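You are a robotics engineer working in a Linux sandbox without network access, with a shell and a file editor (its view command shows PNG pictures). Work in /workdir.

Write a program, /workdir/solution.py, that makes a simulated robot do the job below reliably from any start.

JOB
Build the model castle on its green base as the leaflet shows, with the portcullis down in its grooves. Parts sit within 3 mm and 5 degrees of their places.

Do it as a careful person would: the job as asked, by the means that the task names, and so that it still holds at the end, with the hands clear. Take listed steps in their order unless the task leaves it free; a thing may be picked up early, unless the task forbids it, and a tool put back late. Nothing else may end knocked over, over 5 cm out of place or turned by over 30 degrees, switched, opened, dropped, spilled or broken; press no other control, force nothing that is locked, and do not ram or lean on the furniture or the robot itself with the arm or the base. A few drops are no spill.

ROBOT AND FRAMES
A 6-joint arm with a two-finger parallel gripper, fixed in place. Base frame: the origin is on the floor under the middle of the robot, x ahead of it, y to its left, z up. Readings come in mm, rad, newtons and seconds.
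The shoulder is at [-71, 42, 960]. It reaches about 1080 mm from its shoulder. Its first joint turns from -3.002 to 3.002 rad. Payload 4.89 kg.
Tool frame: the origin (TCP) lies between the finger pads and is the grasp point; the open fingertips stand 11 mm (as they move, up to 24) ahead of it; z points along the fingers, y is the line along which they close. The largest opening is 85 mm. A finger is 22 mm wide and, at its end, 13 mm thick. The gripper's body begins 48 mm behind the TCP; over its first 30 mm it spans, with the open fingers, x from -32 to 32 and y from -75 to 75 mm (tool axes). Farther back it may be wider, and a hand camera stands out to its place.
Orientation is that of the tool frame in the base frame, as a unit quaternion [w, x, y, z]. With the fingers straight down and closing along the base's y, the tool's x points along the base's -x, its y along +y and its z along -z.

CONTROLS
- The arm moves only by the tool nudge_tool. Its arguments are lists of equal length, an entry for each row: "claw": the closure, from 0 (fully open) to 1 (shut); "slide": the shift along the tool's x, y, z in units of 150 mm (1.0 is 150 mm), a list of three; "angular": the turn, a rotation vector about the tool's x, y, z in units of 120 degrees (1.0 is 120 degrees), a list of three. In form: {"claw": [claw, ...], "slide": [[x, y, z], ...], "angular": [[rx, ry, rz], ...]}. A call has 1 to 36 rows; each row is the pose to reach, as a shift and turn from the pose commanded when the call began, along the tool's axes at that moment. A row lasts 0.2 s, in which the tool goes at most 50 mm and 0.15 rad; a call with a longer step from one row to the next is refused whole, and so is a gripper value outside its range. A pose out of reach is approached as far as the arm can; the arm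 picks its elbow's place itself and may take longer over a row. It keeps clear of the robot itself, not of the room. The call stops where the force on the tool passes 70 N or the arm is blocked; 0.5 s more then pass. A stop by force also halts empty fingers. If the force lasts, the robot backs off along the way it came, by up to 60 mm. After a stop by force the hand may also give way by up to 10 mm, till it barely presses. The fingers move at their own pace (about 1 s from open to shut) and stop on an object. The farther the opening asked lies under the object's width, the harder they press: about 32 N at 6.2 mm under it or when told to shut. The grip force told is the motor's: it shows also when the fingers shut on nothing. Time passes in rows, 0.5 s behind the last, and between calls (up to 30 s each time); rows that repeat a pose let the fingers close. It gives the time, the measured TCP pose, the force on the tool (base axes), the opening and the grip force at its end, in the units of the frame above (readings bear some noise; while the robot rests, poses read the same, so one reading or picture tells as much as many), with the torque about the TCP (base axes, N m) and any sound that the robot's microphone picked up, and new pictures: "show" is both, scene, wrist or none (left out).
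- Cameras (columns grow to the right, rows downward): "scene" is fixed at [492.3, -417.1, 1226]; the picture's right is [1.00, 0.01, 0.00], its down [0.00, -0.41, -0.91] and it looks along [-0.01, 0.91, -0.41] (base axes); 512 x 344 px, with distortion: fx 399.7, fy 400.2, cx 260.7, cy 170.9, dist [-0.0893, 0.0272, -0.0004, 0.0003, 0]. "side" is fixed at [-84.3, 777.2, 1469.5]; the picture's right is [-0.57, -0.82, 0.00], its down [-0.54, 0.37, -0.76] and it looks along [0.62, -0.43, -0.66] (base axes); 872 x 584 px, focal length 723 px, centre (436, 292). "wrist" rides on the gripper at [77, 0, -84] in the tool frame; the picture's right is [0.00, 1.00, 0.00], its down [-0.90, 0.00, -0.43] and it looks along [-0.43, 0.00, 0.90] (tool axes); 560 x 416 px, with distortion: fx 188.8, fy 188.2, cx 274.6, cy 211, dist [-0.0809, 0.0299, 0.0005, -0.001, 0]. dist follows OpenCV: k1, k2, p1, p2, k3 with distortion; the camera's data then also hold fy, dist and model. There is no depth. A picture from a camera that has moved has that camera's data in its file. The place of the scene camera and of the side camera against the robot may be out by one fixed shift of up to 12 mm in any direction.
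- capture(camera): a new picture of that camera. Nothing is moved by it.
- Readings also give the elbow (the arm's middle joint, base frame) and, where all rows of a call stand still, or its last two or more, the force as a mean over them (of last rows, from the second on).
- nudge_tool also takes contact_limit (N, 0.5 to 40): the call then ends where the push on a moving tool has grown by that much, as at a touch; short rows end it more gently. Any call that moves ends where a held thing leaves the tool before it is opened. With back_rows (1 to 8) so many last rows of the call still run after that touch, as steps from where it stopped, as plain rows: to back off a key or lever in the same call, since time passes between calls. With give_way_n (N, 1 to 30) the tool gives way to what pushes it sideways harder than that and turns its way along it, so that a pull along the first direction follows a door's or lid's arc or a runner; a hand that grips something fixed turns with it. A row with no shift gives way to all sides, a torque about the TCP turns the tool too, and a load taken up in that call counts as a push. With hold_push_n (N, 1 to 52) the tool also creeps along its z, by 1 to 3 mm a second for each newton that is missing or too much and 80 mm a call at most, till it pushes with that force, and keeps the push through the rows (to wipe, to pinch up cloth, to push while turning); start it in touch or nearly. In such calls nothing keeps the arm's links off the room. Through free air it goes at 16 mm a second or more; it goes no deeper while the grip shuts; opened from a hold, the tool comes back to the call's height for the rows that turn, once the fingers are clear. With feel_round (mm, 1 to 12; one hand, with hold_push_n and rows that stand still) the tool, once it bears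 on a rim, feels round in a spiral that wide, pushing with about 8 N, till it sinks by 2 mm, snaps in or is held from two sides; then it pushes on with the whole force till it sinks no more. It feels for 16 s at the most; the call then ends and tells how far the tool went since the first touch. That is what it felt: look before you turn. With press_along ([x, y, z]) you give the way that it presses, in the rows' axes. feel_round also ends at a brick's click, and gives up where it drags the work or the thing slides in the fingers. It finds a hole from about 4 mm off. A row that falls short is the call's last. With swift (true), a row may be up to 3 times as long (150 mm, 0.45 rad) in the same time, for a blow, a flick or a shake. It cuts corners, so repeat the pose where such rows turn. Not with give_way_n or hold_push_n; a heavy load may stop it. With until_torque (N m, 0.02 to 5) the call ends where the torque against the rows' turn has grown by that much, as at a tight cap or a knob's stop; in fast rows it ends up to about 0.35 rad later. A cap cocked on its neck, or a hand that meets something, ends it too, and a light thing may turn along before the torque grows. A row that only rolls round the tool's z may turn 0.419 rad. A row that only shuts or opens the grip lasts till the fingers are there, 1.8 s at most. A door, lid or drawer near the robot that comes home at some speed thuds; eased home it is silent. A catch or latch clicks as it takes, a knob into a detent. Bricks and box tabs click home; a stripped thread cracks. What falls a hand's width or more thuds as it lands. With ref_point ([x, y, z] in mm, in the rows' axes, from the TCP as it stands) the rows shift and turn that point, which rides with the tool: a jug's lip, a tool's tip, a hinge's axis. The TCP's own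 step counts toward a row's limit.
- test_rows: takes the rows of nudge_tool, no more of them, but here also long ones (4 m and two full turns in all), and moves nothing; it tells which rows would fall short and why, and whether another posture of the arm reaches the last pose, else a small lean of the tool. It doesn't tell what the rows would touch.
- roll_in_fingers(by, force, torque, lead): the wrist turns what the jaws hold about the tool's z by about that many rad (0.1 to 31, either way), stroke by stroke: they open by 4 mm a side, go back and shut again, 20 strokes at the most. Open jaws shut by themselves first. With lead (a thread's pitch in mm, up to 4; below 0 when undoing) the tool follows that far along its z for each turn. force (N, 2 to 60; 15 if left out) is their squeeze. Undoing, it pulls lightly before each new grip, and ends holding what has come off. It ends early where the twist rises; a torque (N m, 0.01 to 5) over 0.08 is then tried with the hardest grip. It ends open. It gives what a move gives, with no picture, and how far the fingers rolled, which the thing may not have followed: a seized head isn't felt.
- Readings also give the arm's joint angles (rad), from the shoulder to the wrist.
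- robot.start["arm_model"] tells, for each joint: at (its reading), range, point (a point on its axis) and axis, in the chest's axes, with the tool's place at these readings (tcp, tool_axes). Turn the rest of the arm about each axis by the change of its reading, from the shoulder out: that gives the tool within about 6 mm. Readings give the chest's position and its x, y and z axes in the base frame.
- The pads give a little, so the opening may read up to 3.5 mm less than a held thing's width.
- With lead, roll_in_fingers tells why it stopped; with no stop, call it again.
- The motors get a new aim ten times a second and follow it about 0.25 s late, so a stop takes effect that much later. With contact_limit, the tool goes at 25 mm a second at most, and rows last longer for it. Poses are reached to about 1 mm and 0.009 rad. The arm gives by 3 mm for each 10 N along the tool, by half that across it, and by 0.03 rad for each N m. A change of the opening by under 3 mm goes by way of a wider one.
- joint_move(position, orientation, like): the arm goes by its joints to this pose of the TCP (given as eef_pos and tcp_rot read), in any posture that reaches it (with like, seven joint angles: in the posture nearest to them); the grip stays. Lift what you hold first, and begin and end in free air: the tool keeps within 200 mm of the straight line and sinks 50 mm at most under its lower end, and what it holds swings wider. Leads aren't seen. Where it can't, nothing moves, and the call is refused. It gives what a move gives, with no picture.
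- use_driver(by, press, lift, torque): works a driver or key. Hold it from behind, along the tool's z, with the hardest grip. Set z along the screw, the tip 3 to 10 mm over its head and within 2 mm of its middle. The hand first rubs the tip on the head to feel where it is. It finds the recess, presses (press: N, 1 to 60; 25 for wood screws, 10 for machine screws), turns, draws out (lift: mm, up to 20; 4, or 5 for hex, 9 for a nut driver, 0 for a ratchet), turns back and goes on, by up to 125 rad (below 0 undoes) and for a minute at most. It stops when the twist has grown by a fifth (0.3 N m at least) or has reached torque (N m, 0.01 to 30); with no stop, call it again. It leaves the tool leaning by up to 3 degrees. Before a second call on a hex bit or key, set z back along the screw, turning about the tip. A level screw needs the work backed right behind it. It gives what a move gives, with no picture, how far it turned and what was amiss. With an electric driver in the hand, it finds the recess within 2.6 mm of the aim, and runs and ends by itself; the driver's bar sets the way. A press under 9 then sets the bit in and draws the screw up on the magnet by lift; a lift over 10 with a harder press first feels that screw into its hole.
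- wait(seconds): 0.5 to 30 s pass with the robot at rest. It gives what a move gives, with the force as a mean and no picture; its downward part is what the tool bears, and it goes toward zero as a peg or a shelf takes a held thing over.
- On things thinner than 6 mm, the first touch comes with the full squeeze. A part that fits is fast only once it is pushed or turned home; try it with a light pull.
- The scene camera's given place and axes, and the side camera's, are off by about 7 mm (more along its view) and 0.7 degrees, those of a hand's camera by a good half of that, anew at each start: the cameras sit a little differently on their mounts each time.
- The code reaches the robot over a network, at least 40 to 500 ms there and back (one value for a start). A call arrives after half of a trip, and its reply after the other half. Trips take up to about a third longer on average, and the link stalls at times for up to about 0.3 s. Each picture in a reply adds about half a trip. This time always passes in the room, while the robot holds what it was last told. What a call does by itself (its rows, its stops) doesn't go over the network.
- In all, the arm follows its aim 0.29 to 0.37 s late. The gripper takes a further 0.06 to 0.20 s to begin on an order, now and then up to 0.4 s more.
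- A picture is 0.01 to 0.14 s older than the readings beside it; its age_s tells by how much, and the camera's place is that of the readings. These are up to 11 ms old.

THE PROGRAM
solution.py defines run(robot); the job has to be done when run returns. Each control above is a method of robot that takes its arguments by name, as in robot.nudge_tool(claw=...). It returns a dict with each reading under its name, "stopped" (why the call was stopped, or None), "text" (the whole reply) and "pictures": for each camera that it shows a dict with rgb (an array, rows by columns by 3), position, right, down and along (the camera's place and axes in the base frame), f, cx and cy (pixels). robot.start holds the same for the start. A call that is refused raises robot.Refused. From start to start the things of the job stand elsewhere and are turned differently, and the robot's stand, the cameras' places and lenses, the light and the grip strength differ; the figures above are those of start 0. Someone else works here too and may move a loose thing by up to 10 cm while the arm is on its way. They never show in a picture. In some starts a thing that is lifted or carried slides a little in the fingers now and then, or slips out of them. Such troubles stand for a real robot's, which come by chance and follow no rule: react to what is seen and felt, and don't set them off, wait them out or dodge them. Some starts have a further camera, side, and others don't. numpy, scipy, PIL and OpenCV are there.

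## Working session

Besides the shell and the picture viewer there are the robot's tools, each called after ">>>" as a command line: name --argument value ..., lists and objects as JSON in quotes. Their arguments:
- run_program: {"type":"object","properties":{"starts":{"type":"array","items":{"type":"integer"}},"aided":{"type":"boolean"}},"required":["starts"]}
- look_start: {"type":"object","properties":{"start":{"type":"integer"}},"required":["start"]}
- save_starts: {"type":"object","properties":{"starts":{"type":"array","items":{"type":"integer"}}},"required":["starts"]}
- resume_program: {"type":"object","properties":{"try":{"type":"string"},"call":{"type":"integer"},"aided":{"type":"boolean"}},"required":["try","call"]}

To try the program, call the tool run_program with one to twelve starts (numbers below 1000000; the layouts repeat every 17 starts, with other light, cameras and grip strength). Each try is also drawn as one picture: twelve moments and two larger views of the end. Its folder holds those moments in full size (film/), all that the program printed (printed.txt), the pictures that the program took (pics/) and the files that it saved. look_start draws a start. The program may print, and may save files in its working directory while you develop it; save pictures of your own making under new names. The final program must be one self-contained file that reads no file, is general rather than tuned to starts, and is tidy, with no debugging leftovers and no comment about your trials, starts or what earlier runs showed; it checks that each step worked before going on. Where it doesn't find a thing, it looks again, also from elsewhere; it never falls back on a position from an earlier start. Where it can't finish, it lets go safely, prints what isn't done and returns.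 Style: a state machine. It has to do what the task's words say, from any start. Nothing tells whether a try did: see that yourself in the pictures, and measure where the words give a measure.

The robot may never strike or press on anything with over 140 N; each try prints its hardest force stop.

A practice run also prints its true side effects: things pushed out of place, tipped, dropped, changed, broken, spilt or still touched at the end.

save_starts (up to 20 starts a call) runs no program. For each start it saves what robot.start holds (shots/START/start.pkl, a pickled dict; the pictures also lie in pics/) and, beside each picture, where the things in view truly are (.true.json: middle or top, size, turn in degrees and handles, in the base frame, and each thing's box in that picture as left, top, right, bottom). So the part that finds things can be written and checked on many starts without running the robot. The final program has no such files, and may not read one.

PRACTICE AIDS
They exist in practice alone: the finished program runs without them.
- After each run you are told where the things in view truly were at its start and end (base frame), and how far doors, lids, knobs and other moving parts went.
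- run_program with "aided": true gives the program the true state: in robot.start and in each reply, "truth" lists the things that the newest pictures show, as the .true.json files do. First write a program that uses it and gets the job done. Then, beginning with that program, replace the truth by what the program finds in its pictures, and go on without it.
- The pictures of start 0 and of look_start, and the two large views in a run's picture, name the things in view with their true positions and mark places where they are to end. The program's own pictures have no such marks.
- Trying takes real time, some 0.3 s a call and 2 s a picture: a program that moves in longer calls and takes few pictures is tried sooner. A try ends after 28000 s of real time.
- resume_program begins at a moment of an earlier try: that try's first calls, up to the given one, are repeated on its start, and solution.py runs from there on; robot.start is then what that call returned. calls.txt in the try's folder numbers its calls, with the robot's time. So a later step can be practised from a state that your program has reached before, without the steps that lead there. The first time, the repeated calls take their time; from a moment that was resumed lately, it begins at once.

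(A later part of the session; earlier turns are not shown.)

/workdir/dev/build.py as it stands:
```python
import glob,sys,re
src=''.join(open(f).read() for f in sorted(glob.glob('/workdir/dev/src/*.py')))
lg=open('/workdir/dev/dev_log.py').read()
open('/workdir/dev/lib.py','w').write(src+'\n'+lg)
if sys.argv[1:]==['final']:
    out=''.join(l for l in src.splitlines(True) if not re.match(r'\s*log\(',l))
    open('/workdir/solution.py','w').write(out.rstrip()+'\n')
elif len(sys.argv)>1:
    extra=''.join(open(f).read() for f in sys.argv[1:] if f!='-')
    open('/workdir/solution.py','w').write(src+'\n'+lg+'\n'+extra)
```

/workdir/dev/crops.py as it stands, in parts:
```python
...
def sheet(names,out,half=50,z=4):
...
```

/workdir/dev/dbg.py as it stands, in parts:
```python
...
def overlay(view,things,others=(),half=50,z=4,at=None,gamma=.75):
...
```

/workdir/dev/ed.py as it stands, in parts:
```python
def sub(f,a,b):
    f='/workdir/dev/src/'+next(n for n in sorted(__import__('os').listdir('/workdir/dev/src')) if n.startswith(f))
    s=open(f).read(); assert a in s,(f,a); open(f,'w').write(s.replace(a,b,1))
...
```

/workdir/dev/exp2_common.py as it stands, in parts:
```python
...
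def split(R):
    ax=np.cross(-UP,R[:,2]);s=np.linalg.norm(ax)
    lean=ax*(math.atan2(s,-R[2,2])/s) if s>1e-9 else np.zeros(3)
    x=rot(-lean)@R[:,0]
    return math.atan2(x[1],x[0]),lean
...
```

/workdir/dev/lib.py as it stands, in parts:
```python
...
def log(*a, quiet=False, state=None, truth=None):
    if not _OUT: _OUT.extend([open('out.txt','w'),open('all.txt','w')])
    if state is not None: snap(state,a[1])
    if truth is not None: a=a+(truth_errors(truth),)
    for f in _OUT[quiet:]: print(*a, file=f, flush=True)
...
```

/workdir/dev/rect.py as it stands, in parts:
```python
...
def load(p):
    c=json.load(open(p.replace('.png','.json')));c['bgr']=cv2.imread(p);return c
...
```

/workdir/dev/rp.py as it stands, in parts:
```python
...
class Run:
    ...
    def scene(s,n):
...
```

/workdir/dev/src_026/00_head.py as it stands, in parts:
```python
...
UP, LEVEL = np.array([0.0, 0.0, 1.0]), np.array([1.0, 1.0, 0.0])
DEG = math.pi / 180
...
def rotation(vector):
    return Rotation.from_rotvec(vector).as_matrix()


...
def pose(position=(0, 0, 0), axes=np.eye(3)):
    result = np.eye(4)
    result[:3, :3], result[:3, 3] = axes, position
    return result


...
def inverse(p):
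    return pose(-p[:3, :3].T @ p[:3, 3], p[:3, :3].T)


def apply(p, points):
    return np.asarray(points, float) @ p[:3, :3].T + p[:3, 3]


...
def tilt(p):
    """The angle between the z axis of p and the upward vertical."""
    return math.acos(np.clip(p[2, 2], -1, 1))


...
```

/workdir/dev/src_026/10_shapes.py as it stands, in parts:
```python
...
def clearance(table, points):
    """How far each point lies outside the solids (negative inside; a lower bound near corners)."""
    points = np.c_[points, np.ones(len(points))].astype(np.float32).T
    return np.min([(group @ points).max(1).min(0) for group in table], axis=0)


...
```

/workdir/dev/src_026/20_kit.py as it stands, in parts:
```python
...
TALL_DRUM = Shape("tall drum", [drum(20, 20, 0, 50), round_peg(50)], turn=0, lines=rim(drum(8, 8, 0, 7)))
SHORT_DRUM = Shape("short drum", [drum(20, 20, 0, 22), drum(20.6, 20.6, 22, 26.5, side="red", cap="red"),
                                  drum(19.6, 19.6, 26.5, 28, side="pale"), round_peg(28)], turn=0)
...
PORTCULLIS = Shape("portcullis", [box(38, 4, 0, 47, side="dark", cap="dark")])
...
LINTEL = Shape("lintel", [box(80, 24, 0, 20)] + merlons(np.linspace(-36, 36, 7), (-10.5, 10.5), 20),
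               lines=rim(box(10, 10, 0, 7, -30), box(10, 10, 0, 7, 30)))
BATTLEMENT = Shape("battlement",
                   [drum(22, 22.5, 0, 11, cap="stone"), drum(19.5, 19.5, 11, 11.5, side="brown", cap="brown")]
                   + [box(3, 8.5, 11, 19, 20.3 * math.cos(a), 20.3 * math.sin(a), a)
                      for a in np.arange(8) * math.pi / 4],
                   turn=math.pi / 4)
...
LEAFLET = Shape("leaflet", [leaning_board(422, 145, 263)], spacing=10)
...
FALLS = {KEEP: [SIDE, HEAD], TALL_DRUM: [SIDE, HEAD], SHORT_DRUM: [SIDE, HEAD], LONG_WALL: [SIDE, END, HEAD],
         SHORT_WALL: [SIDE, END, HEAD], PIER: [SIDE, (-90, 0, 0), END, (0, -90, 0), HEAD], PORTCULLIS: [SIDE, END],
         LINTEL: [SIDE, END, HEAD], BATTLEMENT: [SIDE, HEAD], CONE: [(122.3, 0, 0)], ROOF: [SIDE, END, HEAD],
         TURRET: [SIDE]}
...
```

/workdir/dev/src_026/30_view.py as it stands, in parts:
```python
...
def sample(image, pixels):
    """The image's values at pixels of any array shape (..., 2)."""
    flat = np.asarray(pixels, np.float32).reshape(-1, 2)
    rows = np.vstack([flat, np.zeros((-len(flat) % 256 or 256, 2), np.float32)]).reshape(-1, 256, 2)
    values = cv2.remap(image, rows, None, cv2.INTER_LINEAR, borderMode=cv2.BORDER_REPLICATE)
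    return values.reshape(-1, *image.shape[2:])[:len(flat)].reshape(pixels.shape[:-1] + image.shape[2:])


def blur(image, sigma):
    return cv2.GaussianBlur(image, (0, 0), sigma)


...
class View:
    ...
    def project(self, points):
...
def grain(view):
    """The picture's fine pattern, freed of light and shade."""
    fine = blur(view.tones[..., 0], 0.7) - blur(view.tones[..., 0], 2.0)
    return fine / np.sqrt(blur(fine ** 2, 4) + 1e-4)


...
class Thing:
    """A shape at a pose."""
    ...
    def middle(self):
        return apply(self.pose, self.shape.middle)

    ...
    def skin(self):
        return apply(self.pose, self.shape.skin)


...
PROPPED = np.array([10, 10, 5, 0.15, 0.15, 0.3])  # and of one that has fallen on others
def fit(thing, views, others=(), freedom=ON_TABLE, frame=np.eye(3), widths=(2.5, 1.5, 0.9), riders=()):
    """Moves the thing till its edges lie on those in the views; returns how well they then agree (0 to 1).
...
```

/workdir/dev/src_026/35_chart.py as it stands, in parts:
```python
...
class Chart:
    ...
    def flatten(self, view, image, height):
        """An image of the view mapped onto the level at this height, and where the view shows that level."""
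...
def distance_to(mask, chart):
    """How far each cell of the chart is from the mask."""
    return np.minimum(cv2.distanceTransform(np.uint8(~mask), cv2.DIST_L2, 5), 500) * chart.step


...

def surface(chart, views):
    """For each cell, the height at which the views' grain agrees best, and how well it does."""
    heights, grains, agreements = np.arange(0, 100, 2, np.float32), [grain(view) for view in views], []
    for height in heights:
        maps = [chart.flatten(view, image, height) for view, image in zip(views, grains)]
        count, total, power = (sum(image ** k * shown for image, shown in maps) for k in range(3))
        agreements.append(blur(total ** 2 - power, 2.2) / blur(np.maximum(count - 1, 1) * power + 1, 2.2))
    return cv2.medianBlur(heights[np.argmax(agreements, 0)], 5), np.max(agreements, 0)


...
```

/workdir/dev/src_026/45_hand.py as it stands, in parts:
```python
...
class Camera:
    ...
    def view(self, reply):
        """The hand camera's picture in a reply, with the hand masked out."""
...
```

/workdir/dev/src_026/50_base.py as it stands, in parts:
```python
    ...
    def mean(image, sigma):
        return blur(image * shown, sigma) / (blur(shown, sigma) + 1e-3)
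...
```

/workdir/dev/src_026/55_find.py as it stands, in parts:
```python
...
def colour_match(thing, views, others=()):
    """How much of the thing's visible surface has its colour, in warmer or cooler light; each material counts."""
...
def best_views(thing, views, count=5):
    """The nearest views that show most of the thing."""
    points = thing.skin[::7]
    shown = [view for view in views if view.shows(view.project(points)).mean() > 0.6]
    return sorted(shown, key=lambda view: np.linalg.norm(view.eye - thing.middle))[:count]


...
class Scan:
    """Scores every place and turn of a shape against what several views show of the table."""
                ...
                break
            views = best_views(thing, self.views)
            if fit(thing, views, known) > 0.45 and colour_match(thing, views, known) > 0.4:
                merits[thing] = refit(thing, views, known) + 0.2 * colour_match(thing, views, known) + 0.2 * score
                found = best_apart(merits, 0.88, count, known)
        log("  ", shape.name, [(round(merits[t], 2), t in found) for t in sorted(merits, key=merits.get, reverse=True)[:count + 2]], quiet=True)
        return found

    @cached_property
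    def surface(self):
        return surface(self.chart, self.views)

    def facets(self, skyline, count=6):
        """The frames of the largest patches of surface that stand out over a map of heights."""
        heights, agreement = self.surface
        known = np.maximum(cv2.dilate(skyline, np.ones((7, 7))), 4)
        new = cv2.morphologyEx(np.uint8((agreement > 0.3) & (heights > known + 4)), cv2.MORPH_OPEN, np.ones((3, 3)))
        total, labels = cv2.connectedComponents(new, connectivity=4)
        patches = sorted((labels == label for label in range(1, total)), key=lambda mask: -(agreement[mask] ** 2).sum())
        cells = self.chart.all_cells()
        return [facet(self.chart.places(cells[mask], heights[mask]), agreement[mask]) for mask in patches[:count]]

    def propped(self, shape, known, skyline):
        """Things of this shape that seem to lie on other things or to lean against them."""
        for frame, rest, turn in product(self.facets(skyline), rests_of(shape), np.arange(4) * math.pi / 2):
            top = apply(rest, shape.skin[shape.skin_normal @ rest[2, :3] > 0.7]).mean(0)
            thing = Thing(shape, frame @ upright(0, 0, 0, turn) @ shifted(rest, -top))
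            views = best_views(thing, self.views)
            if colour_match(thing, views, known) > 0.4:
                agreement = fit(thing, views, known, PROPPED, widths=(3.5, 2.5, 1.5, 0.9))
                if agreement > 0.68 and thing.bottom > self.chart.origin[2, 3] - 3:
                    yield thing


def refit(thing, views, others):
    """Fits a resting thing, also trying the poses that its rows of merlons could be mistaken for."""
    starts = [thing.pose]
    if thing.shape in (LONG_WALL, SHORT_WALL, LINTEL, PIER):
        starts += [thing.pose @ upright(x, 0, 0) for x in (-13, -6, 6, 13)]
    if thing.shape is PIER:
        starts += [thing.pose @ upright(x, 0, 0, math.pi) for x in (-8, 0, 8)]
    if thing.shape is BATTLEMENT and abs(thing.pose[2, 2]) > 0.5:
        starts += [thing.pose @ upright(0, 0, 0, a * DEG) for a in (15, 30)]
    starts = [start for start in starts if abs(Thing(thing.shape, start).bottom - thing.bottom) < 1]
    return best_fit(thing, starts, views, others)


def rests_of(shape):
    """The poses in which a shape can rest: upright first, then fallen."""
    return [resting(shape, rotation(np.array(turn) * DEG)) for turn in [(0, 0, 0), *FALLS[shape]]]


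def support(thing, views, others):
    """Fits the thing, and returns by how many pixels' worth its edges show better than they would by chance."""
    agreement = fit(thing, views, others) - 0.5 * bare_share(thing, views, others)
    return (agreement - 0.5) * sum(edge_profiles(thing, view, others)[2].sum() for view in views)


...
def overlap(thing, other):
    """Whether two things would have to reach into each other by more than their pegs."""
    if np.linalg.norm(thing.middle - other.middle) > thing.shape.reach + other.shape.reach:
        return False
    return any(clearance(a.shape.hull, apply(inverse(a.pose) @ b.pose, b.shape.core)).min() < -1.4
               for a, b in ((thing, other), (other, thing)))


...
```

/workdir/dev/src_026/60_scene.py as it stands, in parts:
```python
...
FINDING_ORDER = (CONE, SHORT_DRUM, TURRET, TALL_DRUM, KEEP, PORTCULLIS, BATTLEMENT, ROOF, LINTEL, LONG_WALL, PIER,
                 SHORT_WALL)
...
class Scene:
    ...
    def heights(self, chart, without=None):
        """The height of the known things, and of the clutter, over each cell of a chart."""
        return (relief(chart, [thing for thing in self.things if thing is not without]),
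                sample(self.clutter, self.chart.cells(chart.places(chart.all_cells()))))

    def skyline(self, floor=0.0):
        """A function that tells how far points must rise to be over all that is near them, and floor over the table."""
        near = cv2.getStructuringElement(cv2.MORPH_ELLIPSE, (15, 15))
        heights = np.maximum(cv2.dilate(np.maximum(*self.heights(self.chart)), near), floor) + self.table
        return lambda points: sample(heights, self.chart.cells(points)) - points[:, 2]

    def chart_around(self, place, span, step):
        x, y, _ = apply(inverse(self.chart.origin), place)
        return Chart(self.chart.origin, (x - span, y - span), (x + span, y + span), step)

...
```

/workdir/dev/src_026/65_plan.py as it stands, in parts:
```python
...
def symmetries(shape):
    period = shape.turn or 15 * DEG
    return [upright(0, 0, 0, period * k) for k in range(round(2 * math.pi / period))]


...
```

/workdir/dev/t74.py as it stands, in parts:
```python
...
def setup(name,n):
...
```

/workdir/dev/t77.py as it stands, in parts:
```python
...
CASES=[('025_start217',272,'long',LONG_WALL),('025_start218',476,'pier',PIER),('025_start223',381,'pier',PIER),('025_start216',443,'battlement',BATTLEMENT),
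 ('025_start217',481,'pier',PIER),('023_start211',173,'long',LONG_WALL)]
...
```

View /workdir/v/a.png

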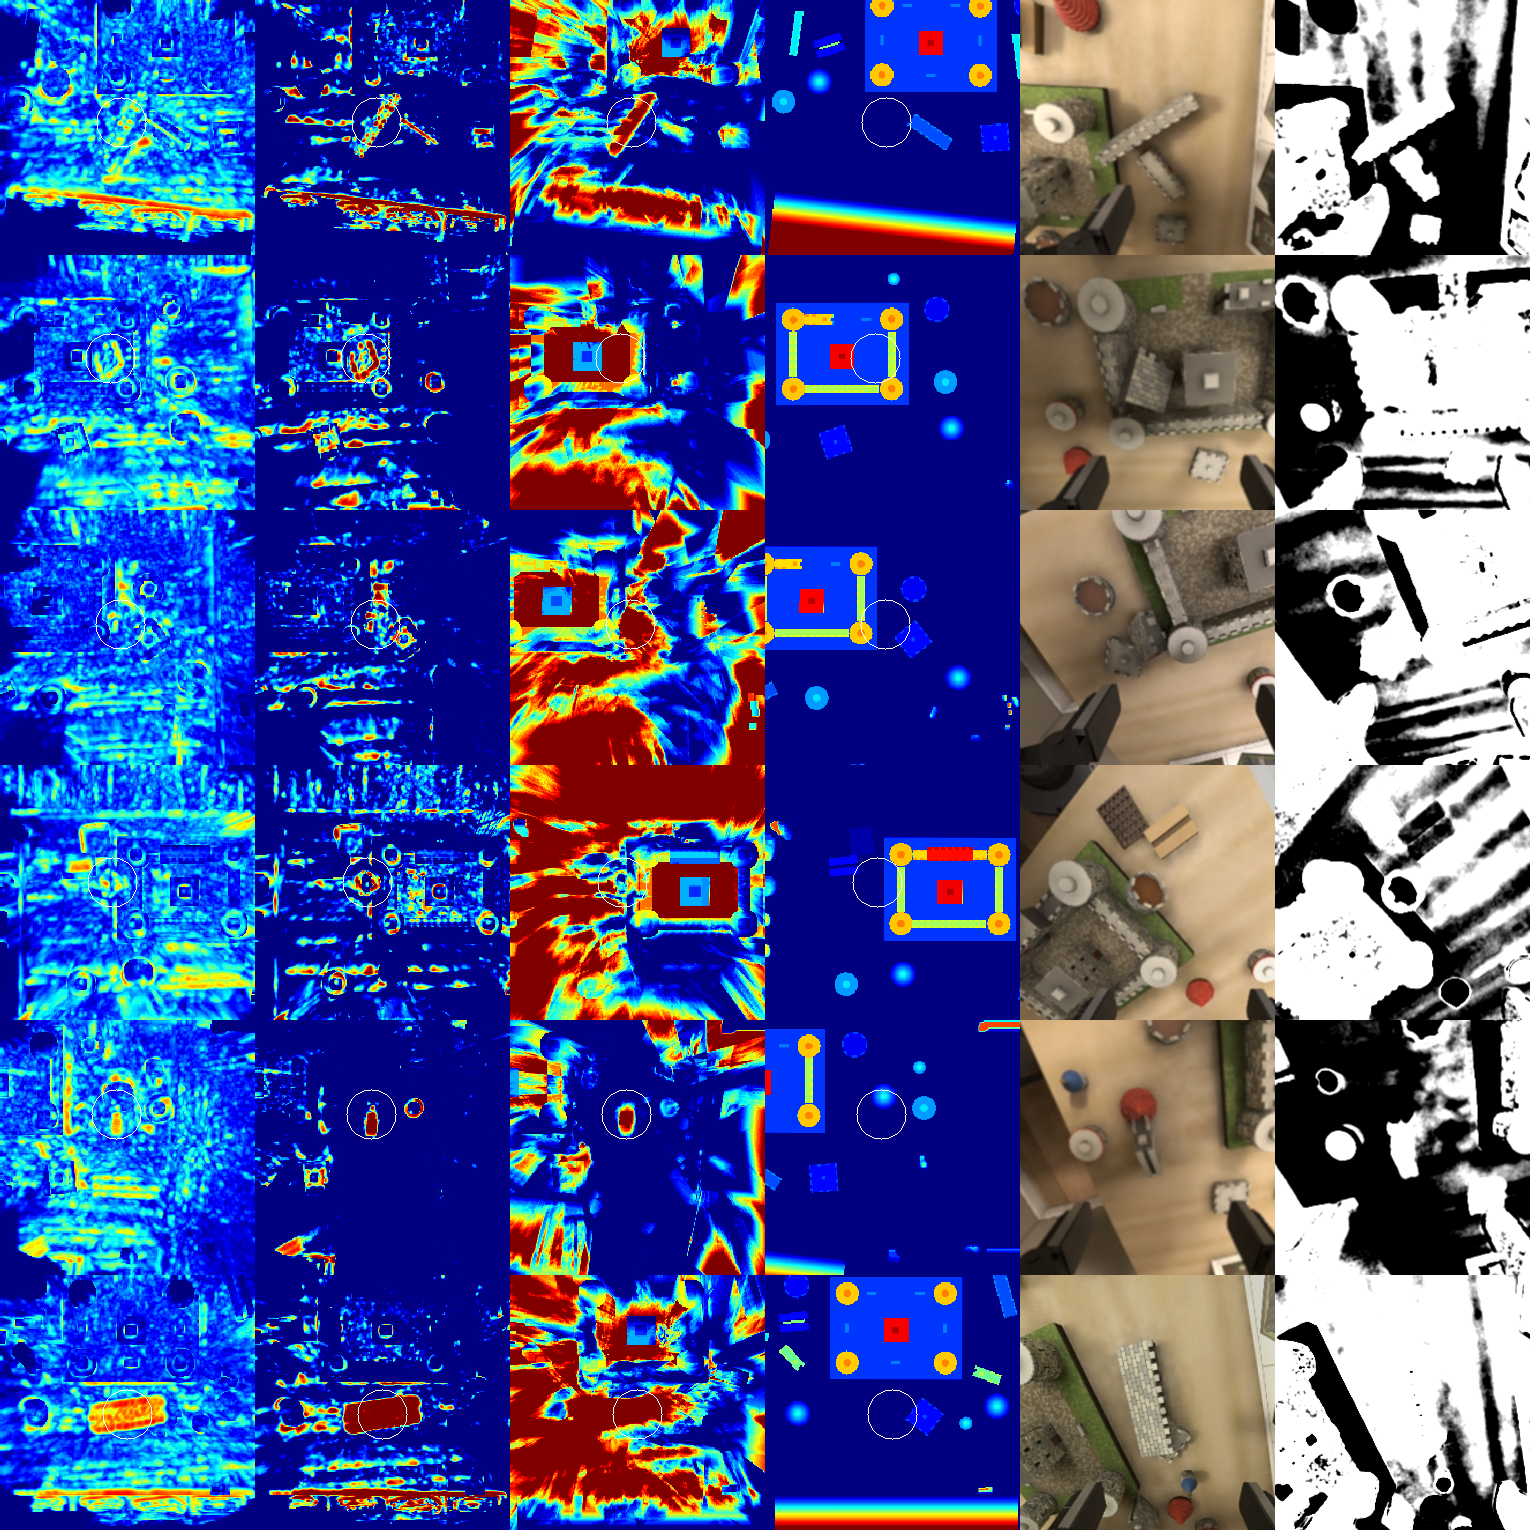

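```bash
cd /workdir/dev; cat > t78.py <<'E'
from t74 import *
from t77 import CASES
def volumes(chart,views,sigma=1.5):
    images=[np.dstack([grain(v)*(1-v.free),grain(v)**2,v.free]) for v in views]; ag=[];bare=[]
    for height in np.arange(0,110,2):
        maps=[chart.flatten(v,i,height) for v,i in zip(views,images)]
        count=sum(s for _,s in maps); total,power,free=np.moveaxis(sum(i*s[...,None] for i,s in maps),2,0)
        own=sum(i[...,0]**2*s for i,s in maps)
        ag.append(blur(total**2-own,sigma)/blur(np.maximum(count-1,1)*power+1,sigma)); bare.append((free+0.3)/(count+0.3))
    return np.array(ag),np.array(bare)
def search(chart,shape,skyline,vol,bare,N=30000,K=400,steps=60,seed=0,cb=0.5,cm=0.4,npt=160):
    rng=np.random.default_rng(seed)
    H=np.arange(len(vol))[:,None,None]*2.0
    known=np.maximum(cv2.dilate(skyline,np.ones((5,5))),2); floor=cv2.erode(skyline,np.ones((3,3)))
    merit=np.where(H>known+3,vol-cm*blur(vol.max(0),1),0).astype(np.float32)
    step=max(1,len(shape.skin)//npt)
    pts,nrm=np.float32(shape.skin-shape.middle)[::step]/2,np.float32(shape.skin_normal[::step])
    def score(turns,places):
        M=np.float32(turns.as_matrix()); p=M@pts.T
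        x,y=(np.clip(p[:,k]+places[:,k,None]+.5,0,chart.size[k]-1).astype(int) for k in (0,1))
        rise=(floor[y,x]/2-p[:,2]).max(1); z=np.minimum(p[:,2]+rise[:,None]+.8,len(vol)-1).astype(int)
        up=np.clip(M[:,2]@nrm.T+0.3,0,1)
        return (merit[z,y,x]*up-cb*bare[z,y,x]).mean(1),rise
    w=np.maximum((merit-cb*bare).max(0),0).ravel()**2; idx=rng.choice(len(w),N,p=w/w.sum())
    y,x=np.unravel_index(idx,skyline.shape); turns=Rotation.random(N,rng=rng)
    places=np.c_[x,y]-turns.apply(pts[rng.integers(len(pts),size=N)])[:,:2]
    s,_=score(turns,places); top=np.argsort(-s)[:K]; turns,places,s=turns[top],places[top],s[top]
    for sp in np.geomspace(5,1,steps):
        t2=Rotation.from_rotvec(rng.normal(0,sp/shape.reach*1.3,(K,3)))*turns; p2=places+rng.normal(0,sp*.35,(K,2))
        s2,_=score(t2,p2); b=s2>s
        turns=Rotation.from_quat(np.where(b[:,None],t2.as_quat(),turns.as_quat())); places[b]=p2[b]; s[b]=s2[b]
    _,rise=score(turns,places); o=np.argsort(-s)
    return [(Thing(shape,chart.origin@pose(2*np.r_[places[i],rise[i]+.3],turns[i].as_matrix())@pose(-shape.middle)),s[i]) for i in o]
if __name__=='__main__':
  for name,n,nm,shape in CASES:
    R,S,V,scan,tr=setup(name,n); B=inverse(S.base.pose)
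    T=[t for t in tr if nm in t['name'] and t.get('tilt',0)>5][0]
    print('==',name,n,apply(B,T['centre']).round(),T['tilt'])
    t0=time.time(); vol,bare=volumes(scan.chart,V); sky=np.maximum(*S.heights(scan.chart)); t1=time.time()
    res=search(scan.chart,shape,sky,vol,bare); t2=time.time(); known=S.things; rows=[]
    print('  near ranks',[k for k,(t,s) in enumerate(res) if np.linalg.norm(t.middle-T['centre'])<8][:12])
    for k,(t,s) in enumerate(res[:30]):
        d0=np.linalg.norm(t.middle-T['centre']); a0=tilt(t.pose)/DEG; views=best_views(t,V)
        ag=fit(t,views,known,PROPPED,widths=(3.5,2.5,1.5,0.9)); su=support(Thing(shape,t.pose),views,known)
        rows.append((round(su),round(ag,2),k,round(float(s),3),round(d0),round(a0),round(np.linalg.norm(t.middle-T['centre']),1),round(tilt(t.pose)/DEG),round(colour_match(t,views,known),2)))
    print('  first',[r[3:6] for r in rows[:8]])
    for r in sorted(rows,reverse=True)[:4]: print('  ',*r)
    print('  times',round(t1-t0,1),round(t2-t1,1),round(time.time()-t2,1),flush=True)
E
time python3 t78.py 2>&1 | sed 's/np.float[0-9]*//g'
```

```text
== 025_start217 272 [-74. 144.  30.] 10
  near ranks [1, 2, 10, 11]
  first [(-0.037, 16, 15), (-0.043, 6, 170), (-0.045, 7, 161), (-0.046, 22, 20), (-0.048, 9, 14), (-0.048, 23, 15), (-0.048, 9, 173), (-0.05, 20, 172)]
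   454 0.69 9 -0.051 9 19 1.2 11 0.87
   453 0.69 11 -0.052 4 13 1.2 11 0.87
   453 0.69 10 -0.052 7 16 1.2 11 0.87
   453 0.69 4 -0.048 9 14 1.2 11 0.87
  times 1.0 1.1 8.5
== 025_start218 476 [59. 10. 46.] 117
  near ranks [2, 3, 4, 6, 7, 8, 9, 10, 11, 12, 14, 18]
  first [(0.034, 324, 95), (0.026, 315, 86), (0.024, 2, 117), (0.024, 5, 120), (0.023, 1, 116), (0.022, 311, 93), (0.022, 3, 115), (0.022, 3, 116)]
   446 0.79 26 0.016 2 115 1.2 115 0.96
   446 0.79 14 0.019 2 113 1.2 115 0.96
   446 0.79 4 0.023 1 116 1.2 115 0.96
   354 0.73 29 0.016 5 122 5.2 121 0.91
  times 0.9 1.5 8.6
== 025_start223 381 [131.  47.  33.] 48
  near ranks [0, 1, 2, 3, 4, 5, 6, 7, 8, 9, 10, 11]
  first [(-0.017, 6, 122), (-0.018, 1, 37), (-0.019, 2, 35), (-0.02, 5, 119), (-0.022, 3, 139), (-0.022, 5, 43), (-0.022, 6, 119), (-0.022, 1, 30)]
   377 0.77 15 -0.029 6 38 0.7 49 0.89
   376 0.77 10 -0.023 4 41 0.7 49 0.89
   376 0.77 5 -0.022 5 43 0.7 49 0.89
   282 0.7 25 -0.032 5 147 4.2 129 0.81
  times 1.0 1.3 9.4
== 025_start216 443 [-124.  -10.   22.] 49
  near ranks [0, 1, 2, 3, 4, 5, 6, 7, 8, 9, 10, 11]
  first [(-0.003, 2, 58), (-0.003, 2, 58), (-0.004, 1, 54), (-0.005, 2, 57), (-0.005, 1, 59), (-0.006, 3, 122), (-0.006, 3, 58), (-0.006, 2, 119)]
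   227 0.65 1 -0.003 2 58 1.0 54 0.49
   225 0.65 0 -0.003 2 58 0.9 54 0.49
   224 0.65 6 -0.006 3 58 1.0 54 0.49
   224 0.65 3 -0.005 2 57 1.0 54 0.5
  times 0.9 1.2 8.6
== 025_start217 481 [212.  61.  35.] 59
  near ranks []
  first [(-0.043, 123, 83), (-0.044, 131, 154), (-0.044, 125, 152), (-0.044, 124, 117), (-0.044, 132, 153), (-0.044, 118, 87), (-0.045, 122, 15), (-0.045, 121, 103)]
   -66 0.43 14 -0.046 118 21 110.9 25 0.28
   -66 0.42 7 -0.045 121 103 117.6 97 0.19
   -67 0.44 12 -0.046 119 101 119.9 100 0.21
   -67 0.44 10 -0.046 119 86 120.9 86 0.14
  times 0.9 1.3 6.0
== 023_start211 173 [ -4. 152.  21.] 81
  near ranks [0, 1, 2, 3, 4, 5, 6, 7, 8, 11, 12, 13]
  first [(0.047, 2, 100), (0.044, 5, 102), (0.039, 3, 96), (0.032, 3, 78), (0.028, 6, 97), (0.025, 4, 95), (0.021, 5, 98), (0.019, 5, 71)]
   801 0.69 16 -0.037 10 76 1.4 75 0.79
   791 0.83 15 -0.036 10 95 1.1 77 0.83
   791 0.82 8 0.018 1 86 1.0 78 0.86
   791 0.82 7 0.019 5 71 1.1 77 0.84
  times 1.0 1.1 11.1
real	1m8.331s
user	1m7.376s
sys	0m2.665s
```

```bash
cd /workdir/dev; cat > t79.py <<'E'
from t78 import *
name,n,nm,shape=CASES[4]
R,S,V,scan,tr=setup(name,n); chart=scan.chart
i=[k for k,x in enumerate(R.snaps) if x['n']==n and x['state']=='SEARCH'][0]
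T=[t for t in tr if nm in t['name'] and t.get('tilt',0)>5][0]
t=min((Thing(SH[a],p) for a,p in R.snaps[i+1]['loose'] if SH[a] is shape),key=lambda t:np.linalg.norm(t.middle-T['centre']))
vol,bare=volumes(chart,V); sky=np.maximum(*S.heights(chart))
p=apply(inverse(chart.origin),t.skin)/2; x,y,z=np.round(p).astype(int).T; up=np.clip(shape.skin_normal@t.pose[2,:3]+.3,0,1)
print('agree',(vol[z,y,x]*up).mean(),'max',(blur(vol.max(0),1)[y,x]*up).mean(),'bare',bare[z,y,x].mean(),'gap',(p[:,2]*2-cv2.erode(sky,np.ones((3,3)))[y,x]).min())
W=best_views(t,V,3); ims=[overlay(v,[t],S.things,half=50,z=4) for v in W]
for v in W: ims.append(cv2.cvtColor(cv2.resize(np.uint8(255*cv2.getRectSubPix(v.free,(100,100),tuple(map(float,v.project(t.middle))))),(400,400)),cv2.COLOR_GRAY2BGR))
sheet(ims,3)
for seed in range(3):
    res=search(chart,shape,sky,vol,bare,seed=seed); print([(k,round(float(s),3)) for k,(u,s) in enumerate(res) if np.linalg.norm(u.middle-T['centre'])<12][:8],res[0][1],apply(inverse(S.base.pose),res[0][0].middle).round())
E
time python3 t79.py 2>&1 | sed 's/np.float[0-9]*//g'
```

```text
agree 0.06823429253427556 max 0.16009528714418195 bare 0.1227033 gap -5.952374679151944
[] -0.043041926 [334.  42.  28.]
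[] -0.041540854 [332.  42.  28.]
[] -0.041494284 [331.  44.  27.]
real	0m5.911s
user	0m5.673s
sys	0m0.900s
```

View /workdir/v/a.png

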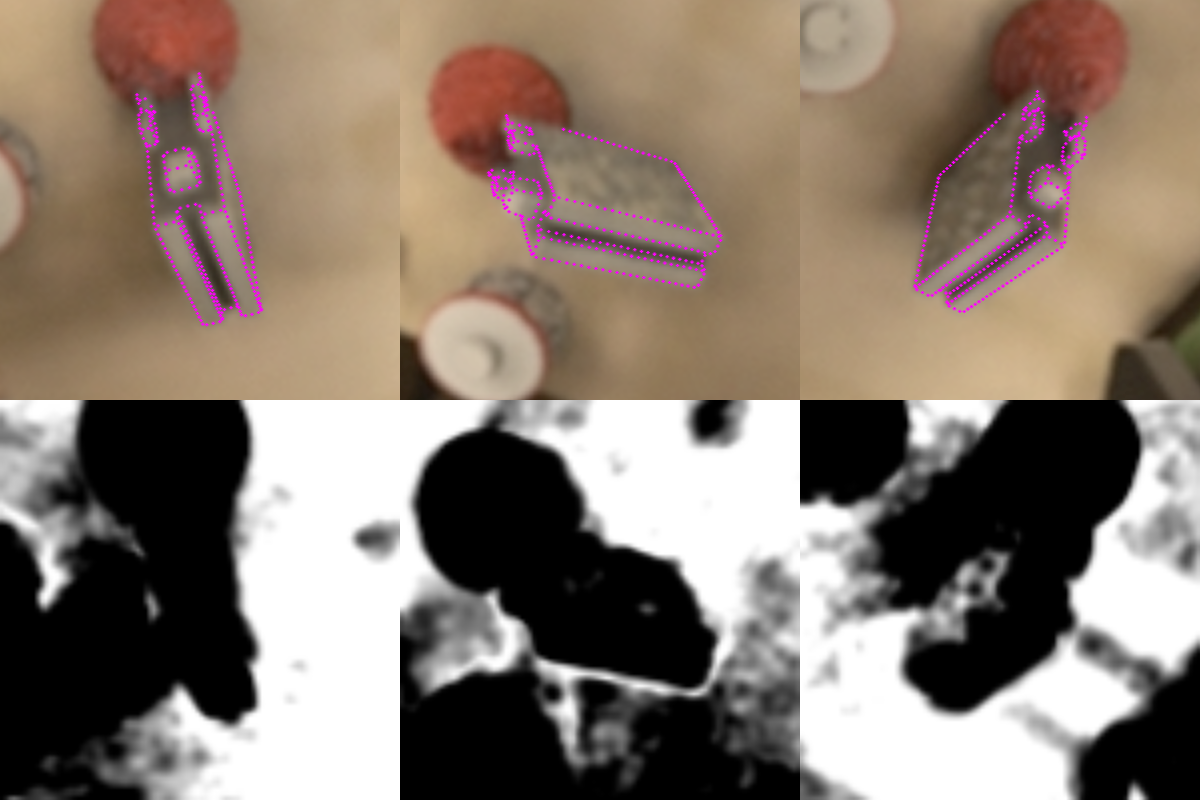

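```bash
cd /workdir/dev; cat > t80.py <<'E'
from t78 import *
def search(chart,shape,skyline,vol,bare,N=30000,K=400,steps=80,seed=0,cb=0.5,cm=0.4,npt=160,c0=0,sink=0.004):
    rng=np.random.default_rng(seed)
    H=np.arange(len(vol))[:,None,None]*2.0
    known=np.maximum(cv2.dilate(skyline,np.ones((5,5))),2); floor=cv2.erode(skyline,np.ones((3,3)))
    merit=np.where(H>known+3,vol-cm*blur(vol.max(0),1)-c0,0).astype(np.float32)
    step=max(1,len(shape.skin)//npt)
    pts,nrm=np.float32(shape.skin-shape.middle)[::step]/2,np.float32(shape.skin_normal[::step])
    def score(turns,places):
        M=np.float32(turns.as_matrix()); p=M@pts.T
        x,y=(np.clip(p[:,k]+places[:,k,None]+.5,0,chart.size[k]-1).astype(int) for k in (0,1))
        rise=(floor[y,x]/2-p[:,2]).max(1)+places[:,2]; z=np.clip(p[:,2]+rise[:,None]+.8,0,len(vol)-1).astype(int)
        up=np.clip(M[:,2]@nrm.T+0.3,0,1)
        return (merit[z,y,x]*up-cb*bare[z,y,x]).mean(1)-sink*abs(places[:,2]),rise
    w=np.maximum((merit-bare).max(0),0).ravel()**2; idx=rng.choice(len(w),N,p=w/w.sum())
    y,x=np.unravel_index(idx,skyline.shape); turns=Rotation.random(N,rng=rng)
    places=(np.c_[x,y,0*x]-turns.apply(pts[rng.integers(len(pts),size=N)]))*LEVEL
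    s,_=score(turns,places); top=np.argsort(-s)[:K]; turns,places,s=turns[top],places[top],s[top]
    for sp in np.geomspace(5,1,steps):
        t2=Rotation.from_rotvec(rng.normal(0,sp/shape.reach*1.3,(K,3)))*turns; p2=places+rng.normal(0,sp*.35,(K,3))*[1,1,.4]
        s2,_=score(t2,p2); b=s2>s
        turns=Rotation.from_quat(np.where(b[:,None],t2.as_quat(),turns.as_quat())); places[b]=p2[b]; s[b]=s2[b]
    _,rise=score(turns,places); o=np.argsort(-s)
    return [(Thing(shape,chart.origin@pose(2*np.r_[places[i,:2],rise[i]+.3],turns[i].as_matrix())@pose(-shape.middle)),s[i]) for i in o]
if __name__=='__main__':
  D=[]
  for name,n,nm,shape in CASES:
    R,S,V,scan,tr=setup(name,n); T=[t for t in tr if nm in t['name'] and t.get('tilt',0)>5][0]
    D.append((scan.chart,shape,np.maximum(*S.heights(scan.chart)),*volumes(scan.chart,V),T))
  for cm,c0,cb,sink in [(0,0,.5,.004),(0,0,.25,.004),(0,.05,.25,.004),(.2,0,.25,.004),(.2,0,.5,.004),(.4,0,.25,.004),(0,0,.12,.004),(0,0,.25,.01),(0,0,.25,.002)]:
    out=[]
    for *a,T in D:
        res=search(*a,cm=cm,cb=cb,c0=c0,sink=sink)
        ok=[k for k,(t,s) in enumerate(res) if np.linalg.norm(t.middle-T['centre'])<9 and abs(tilt(t.pose)/DEG-T['tilt'])<15]
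        out.append(f"{ok[0] if ok else -1:3d}/{sum(k<30 for k in ok):2d}/{len(ok):3d}")
    print(cm,c0,cb,sink,'\t',*out,flush=True)
E
time python3 t80.py 2>&1 | sed 's/np.float[0-9]*//g'
```

```text
0 0 0.5 0.004 	  40/ 0/  2  48/ 0/ 92   6/11/ 28   0/18/ 21  -1/ 0/  0   0/19/ 22
0 0 0.25 0.004 	  -1/ 0/  0  92/ 0/ 72   7/14/ 52   0/25/ 26   1/ 2/  5   0/14/ 33
0 0.05 0.25 0.004 	  59/ 0/  2 116/ 0/ 62   5/ 9/ 60   0/29/ 34   3/ 4/  7   0/ 7/ 18
0.2 0 0.25 0.004 	   7/ 3/  4  48/ 0/ 75   8/11/ 47   0/29/ 31   2/ 1/  3   0/12/ 19
0.2 0 0.5 0.004 	   7/ 2/  2  27/ 2/ 86   4/ 8/ 30   0/21/ 23  -1/ 0/  0   7/12/ 12
0.4 0 0.25 0.004 	   5/ 3/  4  20/ 8/ 60   2/10/ 41   0/26/ 32   2/ 1/  1   1/10/ 12
0 0 0.12 0.004 	  -1/ 0/  0 140/ 0/ 50   9/12/ 63  30/ 0/ 19   1/ 4/ 13   0/ 8/ 32
0 0 0.25 0.01 	  -1/ 0/  0  90/ 0/ 64   7/12/ 48   0/23/ 24   0/ 2/  4   0/12/ 27
0 0 0.25 0.002 	  -1/ 0/  0  93/ 0/ 74   4/13/ 54   0/25/ 26   1/ 2/  4   0/13/ 33
real	1m34.240s
user	1m28.147s
sys	0m13.515s
```

```bash
cd /workdir/dev; cat ed.py; cat > e60.py <<'E'
from ed import *
import re
p='src/35_chart.py'; s=open(p).read()
i=s.index('def surface(chart, views):')
s=s[:i]+'''def surfaces(chart, views):
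    """For each level (a step of the chart apart) and cell: how well the views' grain agrees, and how bare it looks."""
    images, planes = [cv2.merge([grain(view) * (1 - view.free), grain(view) ** 2, view.free]) for view in views], []
    for height in np.arange(0, 110, chart.step):
        maps = [chart.flatten(view, image, height) for view, image in zip(views, images)]
        count, square = (sum(image[..., 0] ** k * shown for image, shown in maps) for k in (0, 2))
        total, power, bare = cv2.split(sum(image * shown[..., None] for image, shown in maps))
        agreement = blur(total ** 2 - square, 1.5) / blur(np.maximum(count - 1, 1) * power + 1, 1.5)
        planes.append((agreement, (bare + 0.3) / (count + 0.3)))
    return np.array(planes).swapaxes(0, 1)


'''
open(p,'w').write(s)
p='src/55_find.py'; s=open(p).read()
i=s.index('    @cached_property\n    def surface'); j=s.index('def refit(thing')
s=s[:i]+'''    @cached_property
    def surfaces(self):
        return surfaces(self.chart, self.views)

    def propped(self, shape, known, skyline):
        """Things of this shape that seem to lie on other things or to lean against them."""
        for start in Tumbler(self, shape, skyline).best_poses(40):
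            thing = Thing(shape, start)
            views = best_views(thing, self.views)
            if colour_match(thing, views, known) > 0.3:
                agreement = fit(thing, views, known, PROPPED, widths=(3.5, 2.5, 1.5, 0.9))
                log("   propped", apply(inverse(self.chart.origin), thing.middle).round(), round(tilt(thing.pose) / DEG), round(agreement, 2), quiet=True)
                if agreement > 0.62 and thing.bottom > self.chart.origin[2, 3] - 3:
                    ups = np.array([rest[2, :3] for rest in rests_of(shape)])
                    yield Thing(shape, max((thing.pose @ turn for turn in symmetries(shape)),
                                           key=lambda same: (ups @ same[2, :3]).max()))


class Tumbler:
    """A random search for the poses in which a shape lies anyhow on the known things and matches a scan's surfaces.

    A trial is a row of a rotation vector, the cell under the shape's middle, and a lift; lengths are in cells.
    """

    def __init__(self, scan, shape, skyline):
        self.chart, self.shape, self.chance = scan.chart, shape, np.random.default_rng(0)
        (agreement, self.bare), step, sparse = scan.surfaces, scan.chart.step, max(1, len(shape.skin) // 160)
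        new = np.arange(len(agreement))[:, None, None] * step > cv2.dilate(skyline, np.ones((5, 5))).clip(2) + 3
        self.merit = (agreement - 0.35 * blur(agreement.max(0), 1)) * new
        self.floor = cv2.erode(skyline, np.ones((3, 3))) / step
        self.skin, self.normals = (shape.skin[::sparse] - shape.middle) / step, shape.skin_normal[::sparse]

    def lay(self, trials):
        """Lays the shape down for each trial; returns how well it then matches, and the level of its middle."""
        axes = rotation(trials[:, :3])
        points = (axes @ self.skin.T).swapaxes(0, 1)
        x, y = (np.clip(points[k] + trials[:, 3 + k, None] + 0.5, 0, self.chart.size[k] - 1).astype(int)
                for k in (0, 1))
        levels = (self.floor[y, x] - points[2]).max(1) + trials[:, 5]
        z = np.clip(points[2] + levels[:, None] + 0.8, 0, len(self.merit) - 1).astype(int)
        upward = np.clip(axes[:, 2] @ self.normals.T + 0.3, 0, 1)
        return (self.merit[z, y, x] * upward - 0.25 * self.bare[z, y, x]).mean(1) - 0.004 * abs(trials[:, 5]), levels

    def select(self, trials, count):
        """The best trials, with no more than a quarter of them from any one neighbourhood."""
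        chosen, taken = [], Counter()
        for trial in trials[np.argsort(-self.lay(trials)[0])]:
            near = tuple(trial[3:5] // 30)
            taken[near] += 1
            if taken[near] <= count / 4:
                chosen.append(trial)
        return np.array(chosen[:count])

    def best_poses(self, count, starts=30000):
        """Lays the shape over the likely cells in random ways, and improves the best of these by shrinking steps."""
        odds = np.maximum((self.merit - self.bare).max(0), 1e-3).ravel() ** 2
        y, x = np.unravel_index(self.chance.choice(len(odds), starts, p=odds / odds.sum()), self.floor.shape)
        turns = Rotation.from_quat(self.chance.normal(size=(starts, 4)))
        cells = (np.c_[x, y, 0 * x] - turns.apply(self.chance.choice(self.skin, starts))) * LEVEL
        trials = self.select(np.c_[turns.as_rotvec(), cells], 15 * count)
        for size in np.geomspace(5, 1, 90):
            steps = self.chance.normal(0, size, trials.shape) * [*[1.6 / self.shape.reach] * 3, 0.35, 0.35, 0.14]
            trials += steps * (self.lay(trials + steps)[0] > self.lay(trials)[0])[:, None]
        trials = self.select(trials, count)
        return [self.chart.origin @ pose(np.r_[trial[3:5], level] * self.chart.step, rotation(trial[:3]))
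                @ pose(-self.shape.middle) for trial, level in zip(trials, self.lay(trials)[1])]


'''+s[j:]
open(p,'w').write(s)
E
python3 e60.py; tail -c 200 src/35_chart.py | cat -A | tail -4; python3 build.py; cat > t81.py <<'E'
from t78 import *
for name,n,nm,shape in CASES:
    R,S,V,scan,tr=setup(name,n); T=[t for t in tr if nm in t['name'] and t.get('tilt',0)>5][0]; sky=np.maximum(*S.heights(scan.chart)); out=[]
    t0=time.time()
    for seed in range(4):
        tb=Tumbler(scan,shape,sky); tb.chance=np.random.default_rng(seed); res=[Thing(shape,p) for p in tb.best_poses(40)]
        ok=[k for k,t in enumerate(res) if np.linalg.norm(t.middle-T['centre'])<9 and abs(tilt(t.pose)/DEG-T['tilt'])<15]
        out.append(f"{ok[0] if ok else -1:3d}/{len(ok):2d}")
    t1=time.time(); F=[(round(support(t,best_views(t,V),S.things)),round(float(np.linalg.norm(t.middle-T['centre'])),1),round(tilt(t.pose)/DEG)) for t in scan.propped(shape,S.things,sky)]
    print(name,n,T['tilt'],*out,round((t1-t0)/4,1),round(time.time()-t1),sorted(F,reverse=True)[:6],flush=True)
E
python3 t81.py
```

```text
def sub(f,a,b):
    f='/workdir/dev/src/'+next(n for n in sorted(__import__('os').listdir('/workdir/dev/src')) if n.startswith(f))
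    s=open(f).read(); assert a in s,(f,a); open(f,'w').write(s.replace(a,b,1))
def cut(f,a,b,new):
    f='/workdir/dev/src/'+next(n for n in sorted(__import__('os').listdir('/workdir/dev/src')) if n.startswith(f))
    s=open(f).read(); i=s.index(a); j=s.index(b,i+1) if b else len(s); open(f,'w').write(s[:i]+new+s[j:])
        planes.append((agreement, (bare + 0.3) / (count + 0.3)))$
    return np.array(planes).swapaxes(0, 1)$
$
$
025_start217 272 10   2/ 2   5/ 2   6/ 3  -1/ 0 2.7 7 [(453, 1.2, 11), (453, 1.2, 11), (410, 1.6, 169), (302, 12.7, 11), (301, 12.8, 11)]
025_start218 476 117  20/18  21/17  16/14  20/20 2.9 10 [(448, 1.2, 115), (446, 1.2, 115), (446, 1.2, 115), (446, 1.2, 115), (446, 1.2, 115), (446, 1.2, 115)]
025_start223 381 48   2/ 2   4/ 4   0/ 6   2/ 5 3.0 9 [(376, 0.7, 49), (376, 0.7, 49), (140, 6.2, 115), (140, 6.2, 115), (139, 6.3, 114), (139, 6.2, 114)]
025_start216 443 49   0/10   0/10   0/10   0/10 3.9 10 [(227, 1.0, 54), (227, 1.0, 54), (227, 1.0, 54), (227, 1.0, 54), (226, 1.0, 54), (226, 0.9, 54)]
025_start217 481 59   0/ 4   0/ 4  14/ 3   0/ 5 3.3 4 [(232, 1.2, 59), (232, 1.1, 59), (232, 1.1, 59)]
023_start211 173 81   1/10   0/ 9   0/11   0/14 2.8 16 [(804, 1.4, 75), (795, 1.2, 77), (791, 1.1, 78), (791, 1.1, 78), (791, 1.1, 78), (791, 1.1, 78)]
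```

```bash
cd /workdir/dev; python3 - <<'E'
from ed import *
sub('55','''        turns = Rotation.from_quat(self.chance.normal(size=(starts, 4)))
''','''        rests = self.chance.choice([(0, 0, 0), *FALLS[self.shape]], starts) * DEG
        leans, yaws = self.chance.normal(0, 0.35, (starts, 3)), self.chance.uniform(-math.pi, math.pi, (starts, 1))
        turns = Rotation.from_matrix(rotation(UP * yaws) @ rotation(leans) @ rotation(rests))
''')
E
python3 build.py; cat > t82.py <<'E'
from t74 import *
import random
rng=random.Random(1); L=[]
for d in sorted(glob.glob('/workdir/runs/024_start*')):
    calls,snaps=pickle.load(open(d+'/calls.pkl','rb'))
    for i,x in enumerate(snaps[:-1]):
        if x['state']=='SEARCH' and sum('wrist' in c[2]['pictures'] for c in calls[x['n']+1:snaps[i+1]['n']+1])<8: L.append((d.split('/')[-1],x['n'],i))
print(len(L))
for name,n,i in rng.sample(L,16):
    R=Run(name); x=R.snaps[i+1]; end=x['n']; R.snap=lambda n:x
    S=R.scene(n); V=[R.view(k) for k in R.pics if n<k<=end]; mid=np.mean([v.tool[:3,3] for v in V],0); mid[2]=S.table; scan=Scan(S.chart_around(mid,220,2),V)
    sky=np.maximum(*S.heights(scan.chart)); out=[]
    for shape in rng.sample(FINDING_ORDER,4):
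        F=sorted([(round(support(t,best_views(t,V),S.things)),round(fit(t,best_views(t,V),S.things),2),apply(inverse(S.base.pose),t.middle).round().astype(int).tolist()) for t in scan.propped(shape,S.things,sky)],reverse=True)
        out.append((shape.name,F[:1]))
    print(name,n,sum(bool(s.part) for s in S.slots),out,flush=True)
E
(python3 t82.py > /tmp/t82.txt 2>&1 &) ; python3 t81.py; sleep 330; cat /tmp/t82.txt
```

```text
025_start217 272 10   3/ 1   8/ 2   3/ 3   8/ 2 3.2 8 [(454, 1.1, 11), (427, 1.3, 10), (423, 1.3, 10), (416, 2.6, 169), (416, 2.6, 169), (416, 2.6, 169)]
025_start218 476 117  20/16  20/17  21/18  20/18 3.2 13 [(446, 1.2, 115), (446, 1.2, 115), (446, 1.2, 115), (446, 1.2, 115), (446, 1.2, 115), (354, 5.2, 121)]
025_start223 381 48   1/ 6   1/ 7   2/ 2   1/ 7 3.4 9 [(376, 0.7, 49), (376, 0.7, 49), (376, 0.7, 49), (376, 0.7, 49), (376, 0.7, 49), (140, 6.3, 115)]
025_start216 443 49   0/ 6   0/10   0/10   0/10 3.1 8 [(228, 1.0, 54), (227, 1.0, 54), (227, 1.0, 54), (227, 0.9, 54), (225, 1.0, 54), (224, 1.0, 55)]
025_start217 481 59   0/ 3   1/ 3   0/ 2   6/ 4 3.2 4 [(232, 1.1, 59), (232, 1.1, 59)]
023_start211 173 81   6/ 9   0/ 7   0/ 5   0/ 8 2.6 14 [(804, 1.4, 75), (792, 1.2, 76), (791, 1.1, 78), (791, 1.1, 78), (791, 1.1, 78), (791, 1.1, 77)]
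20
024_start119 129 3 [('battlement', []), ('long wall', []), ('cone roof', []), ('keep roof', [])]
024_start123 457 11 [('keep', []), ('tall drum', []), ('long wall', []), ('short drum', [])]
024_start115 271 8 [('portcullis', [(136, 0.73, [-213, 279, 32])]), ('cone roof', []), ('gate pier', [(109, 0.63, [-146, 329, 161])]), ('long wall', [])]
024_start120 75 0 [('gate pier', []), ('lintel', [(112, 0.65, [148, 308, 16])]), ('cone roof', [(48, 0.83, [-166, -65, 28])]), ('battlement', [(134, 0.66, [162, 282, 30])])]
024_start119 75 1 [('gate pier', [(67, 0.64, [-76, 334, 130])]), ('tall drum', []), ('battlement', []), ('cone roof', [])]
024_start120 54 0 [('lintel', [(65, 0.59, [167, 305, 20])]), ('tall drum', []), ('keep roof', [(46, 0.6, [-147, 274, 27])]), ('long wall', [])]
024_start121 273 9 [('lintel', []), ('tall drum', []), ('portcullis', [(114, 0.78, [172, 74, 13])]), ('gate pier', [])]
024_start123 192 5 [('gate pier', []), ('tall drum', [(94, 0.62, [-33, 313, 47])]), ('keep roof', [(-53, 0.5, [-113, 362, 92])]), ('keep', [])]
024_start123 169 5 [('cone roof', []), ('battlement', []), ('lintel', []), ('short drum', [(62, 0.74, [37, 115, 35])])]
024_start120 338 9 [('turret', []), ('gate pier', []), ('keep', []), ('short drum', [])]
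024_start119 197 4 [('short wall', []), ('portcullis', [(98, 0.72, [183, 303, 28])]), ('lintel', []), ('battlement', [])]
024_start123 212 5 [('lintel', [(32, 0.66, [-219, 343, 18])]), ('gate pier', []), ('tall drum', []), ('keep', [(60, 0.64, [-235, 342, 30])])]
024_start113 524 18 [('keep', []), ('long wall', []), ('keep roof', []), ('lintel', [])]
024_start123 408 11 [('battlement', []), ('long wall', []), ('cone roof', []), ('keep roof', [])]
024_start113 97 2 [('tall drum', []), ('battlement', []), ('gate pier', []), ('turret', [(18, 0.54, [67, 279, 13])])]
024_start120 255 7 [('portcullis', [(223, 0.76, [-370, 305, 23])]), ('lintel', []), ('short wall', [(35, 0.64, [-97, -47, 14])]), ('short drum', [])]
```

```bash
cd /workdir/dev; cat > t83.py <<'E'
from t74 import *
ims=[]
for name,n,shape in [('024_start115',271,PORTCULLIS),('024_start120',75,BATTLEMENT),('024_start120',75,LINTEL),('024_start121',273,PORTCULLIS),('024_start123',192,TALL_DRUM),('024_start119',197,PORTCULLIS),('024_start120',255,PORTCULLIS),('024_start123',169,SHORT_DRUM)]:
    R=Run(name); i=[k for k,x in enumerate(R.snaps) if x['n']==n and x['state']=='SEARCH'][0]; x=R.snaps[i+1]; end=x['n']; R.snap=lambda n:x
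    S=R.scene(n); V=[R.view(k) for k in R.pics if n<k<=end]; mid=np.mean([v.tool[:3,3] for v in V],0); mid[2]=S.table; scan=Scan(S.chart_around(mid,220,2),V)
    sky=np.maximum(*S.heights(scan.chart))
    F=sorted([(support(t,best_views(t,V),S.things),k,t) for k,t in enumerate(scan.propped(shape,S.things,sky))],reverse=True); t=F[0][2]
    W=best_views(t,V)
    print(name,shape.name,round(F[0][0]),len(W),'col',round(colour_match(t,W,S.things),2),'ov',[o.shape.name for o in S.things if overlap(t,o)],'leaf',[round(clearance(o.shape.hull,apply(inverse(o.pose),t.skin)).min()) for o in S.fixed if o.shape is LEAFLET],'out',round(float(sample(distance_to(S.table_top>0,S.chart),S.chart.cells(t.middle)))))
    ims+=[overlay(v,[t],S.things,half=55,z=3) for v in W[:2]]
sheet(ims,4)
E
python3 t83.py
```

```text
024_start115 portcullis 136 4 col 0.83 ov ['leaflet'] leaf [-4, 76] out 5
024_start120 battlement 134 3 col 0.4 ov [] leaf [5, 443] out 0
024_start120 lintel 112 4 col 0.45 ov ['leaflet'] leaf [-14, 410] out 0
024_start121 portcullis 114 5 col 0.79 ov ['keep roof'] leaf [185, 458] out 0
024_start123 tall drum 94 4 col 0.77 ov ['leaflet'] leaf [-8, 283] out 57
024_start119 portcullis 98 5 col 0.19 ov ['leaflet'] leaf [466, -16] out 7
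024_start120 portcullis 223 5 col 0.4 ov [] leaf [137, 0] out 60
024_start123 short drum 62 2 col 0.44 ov [] leaf [165, 356] out 0
```

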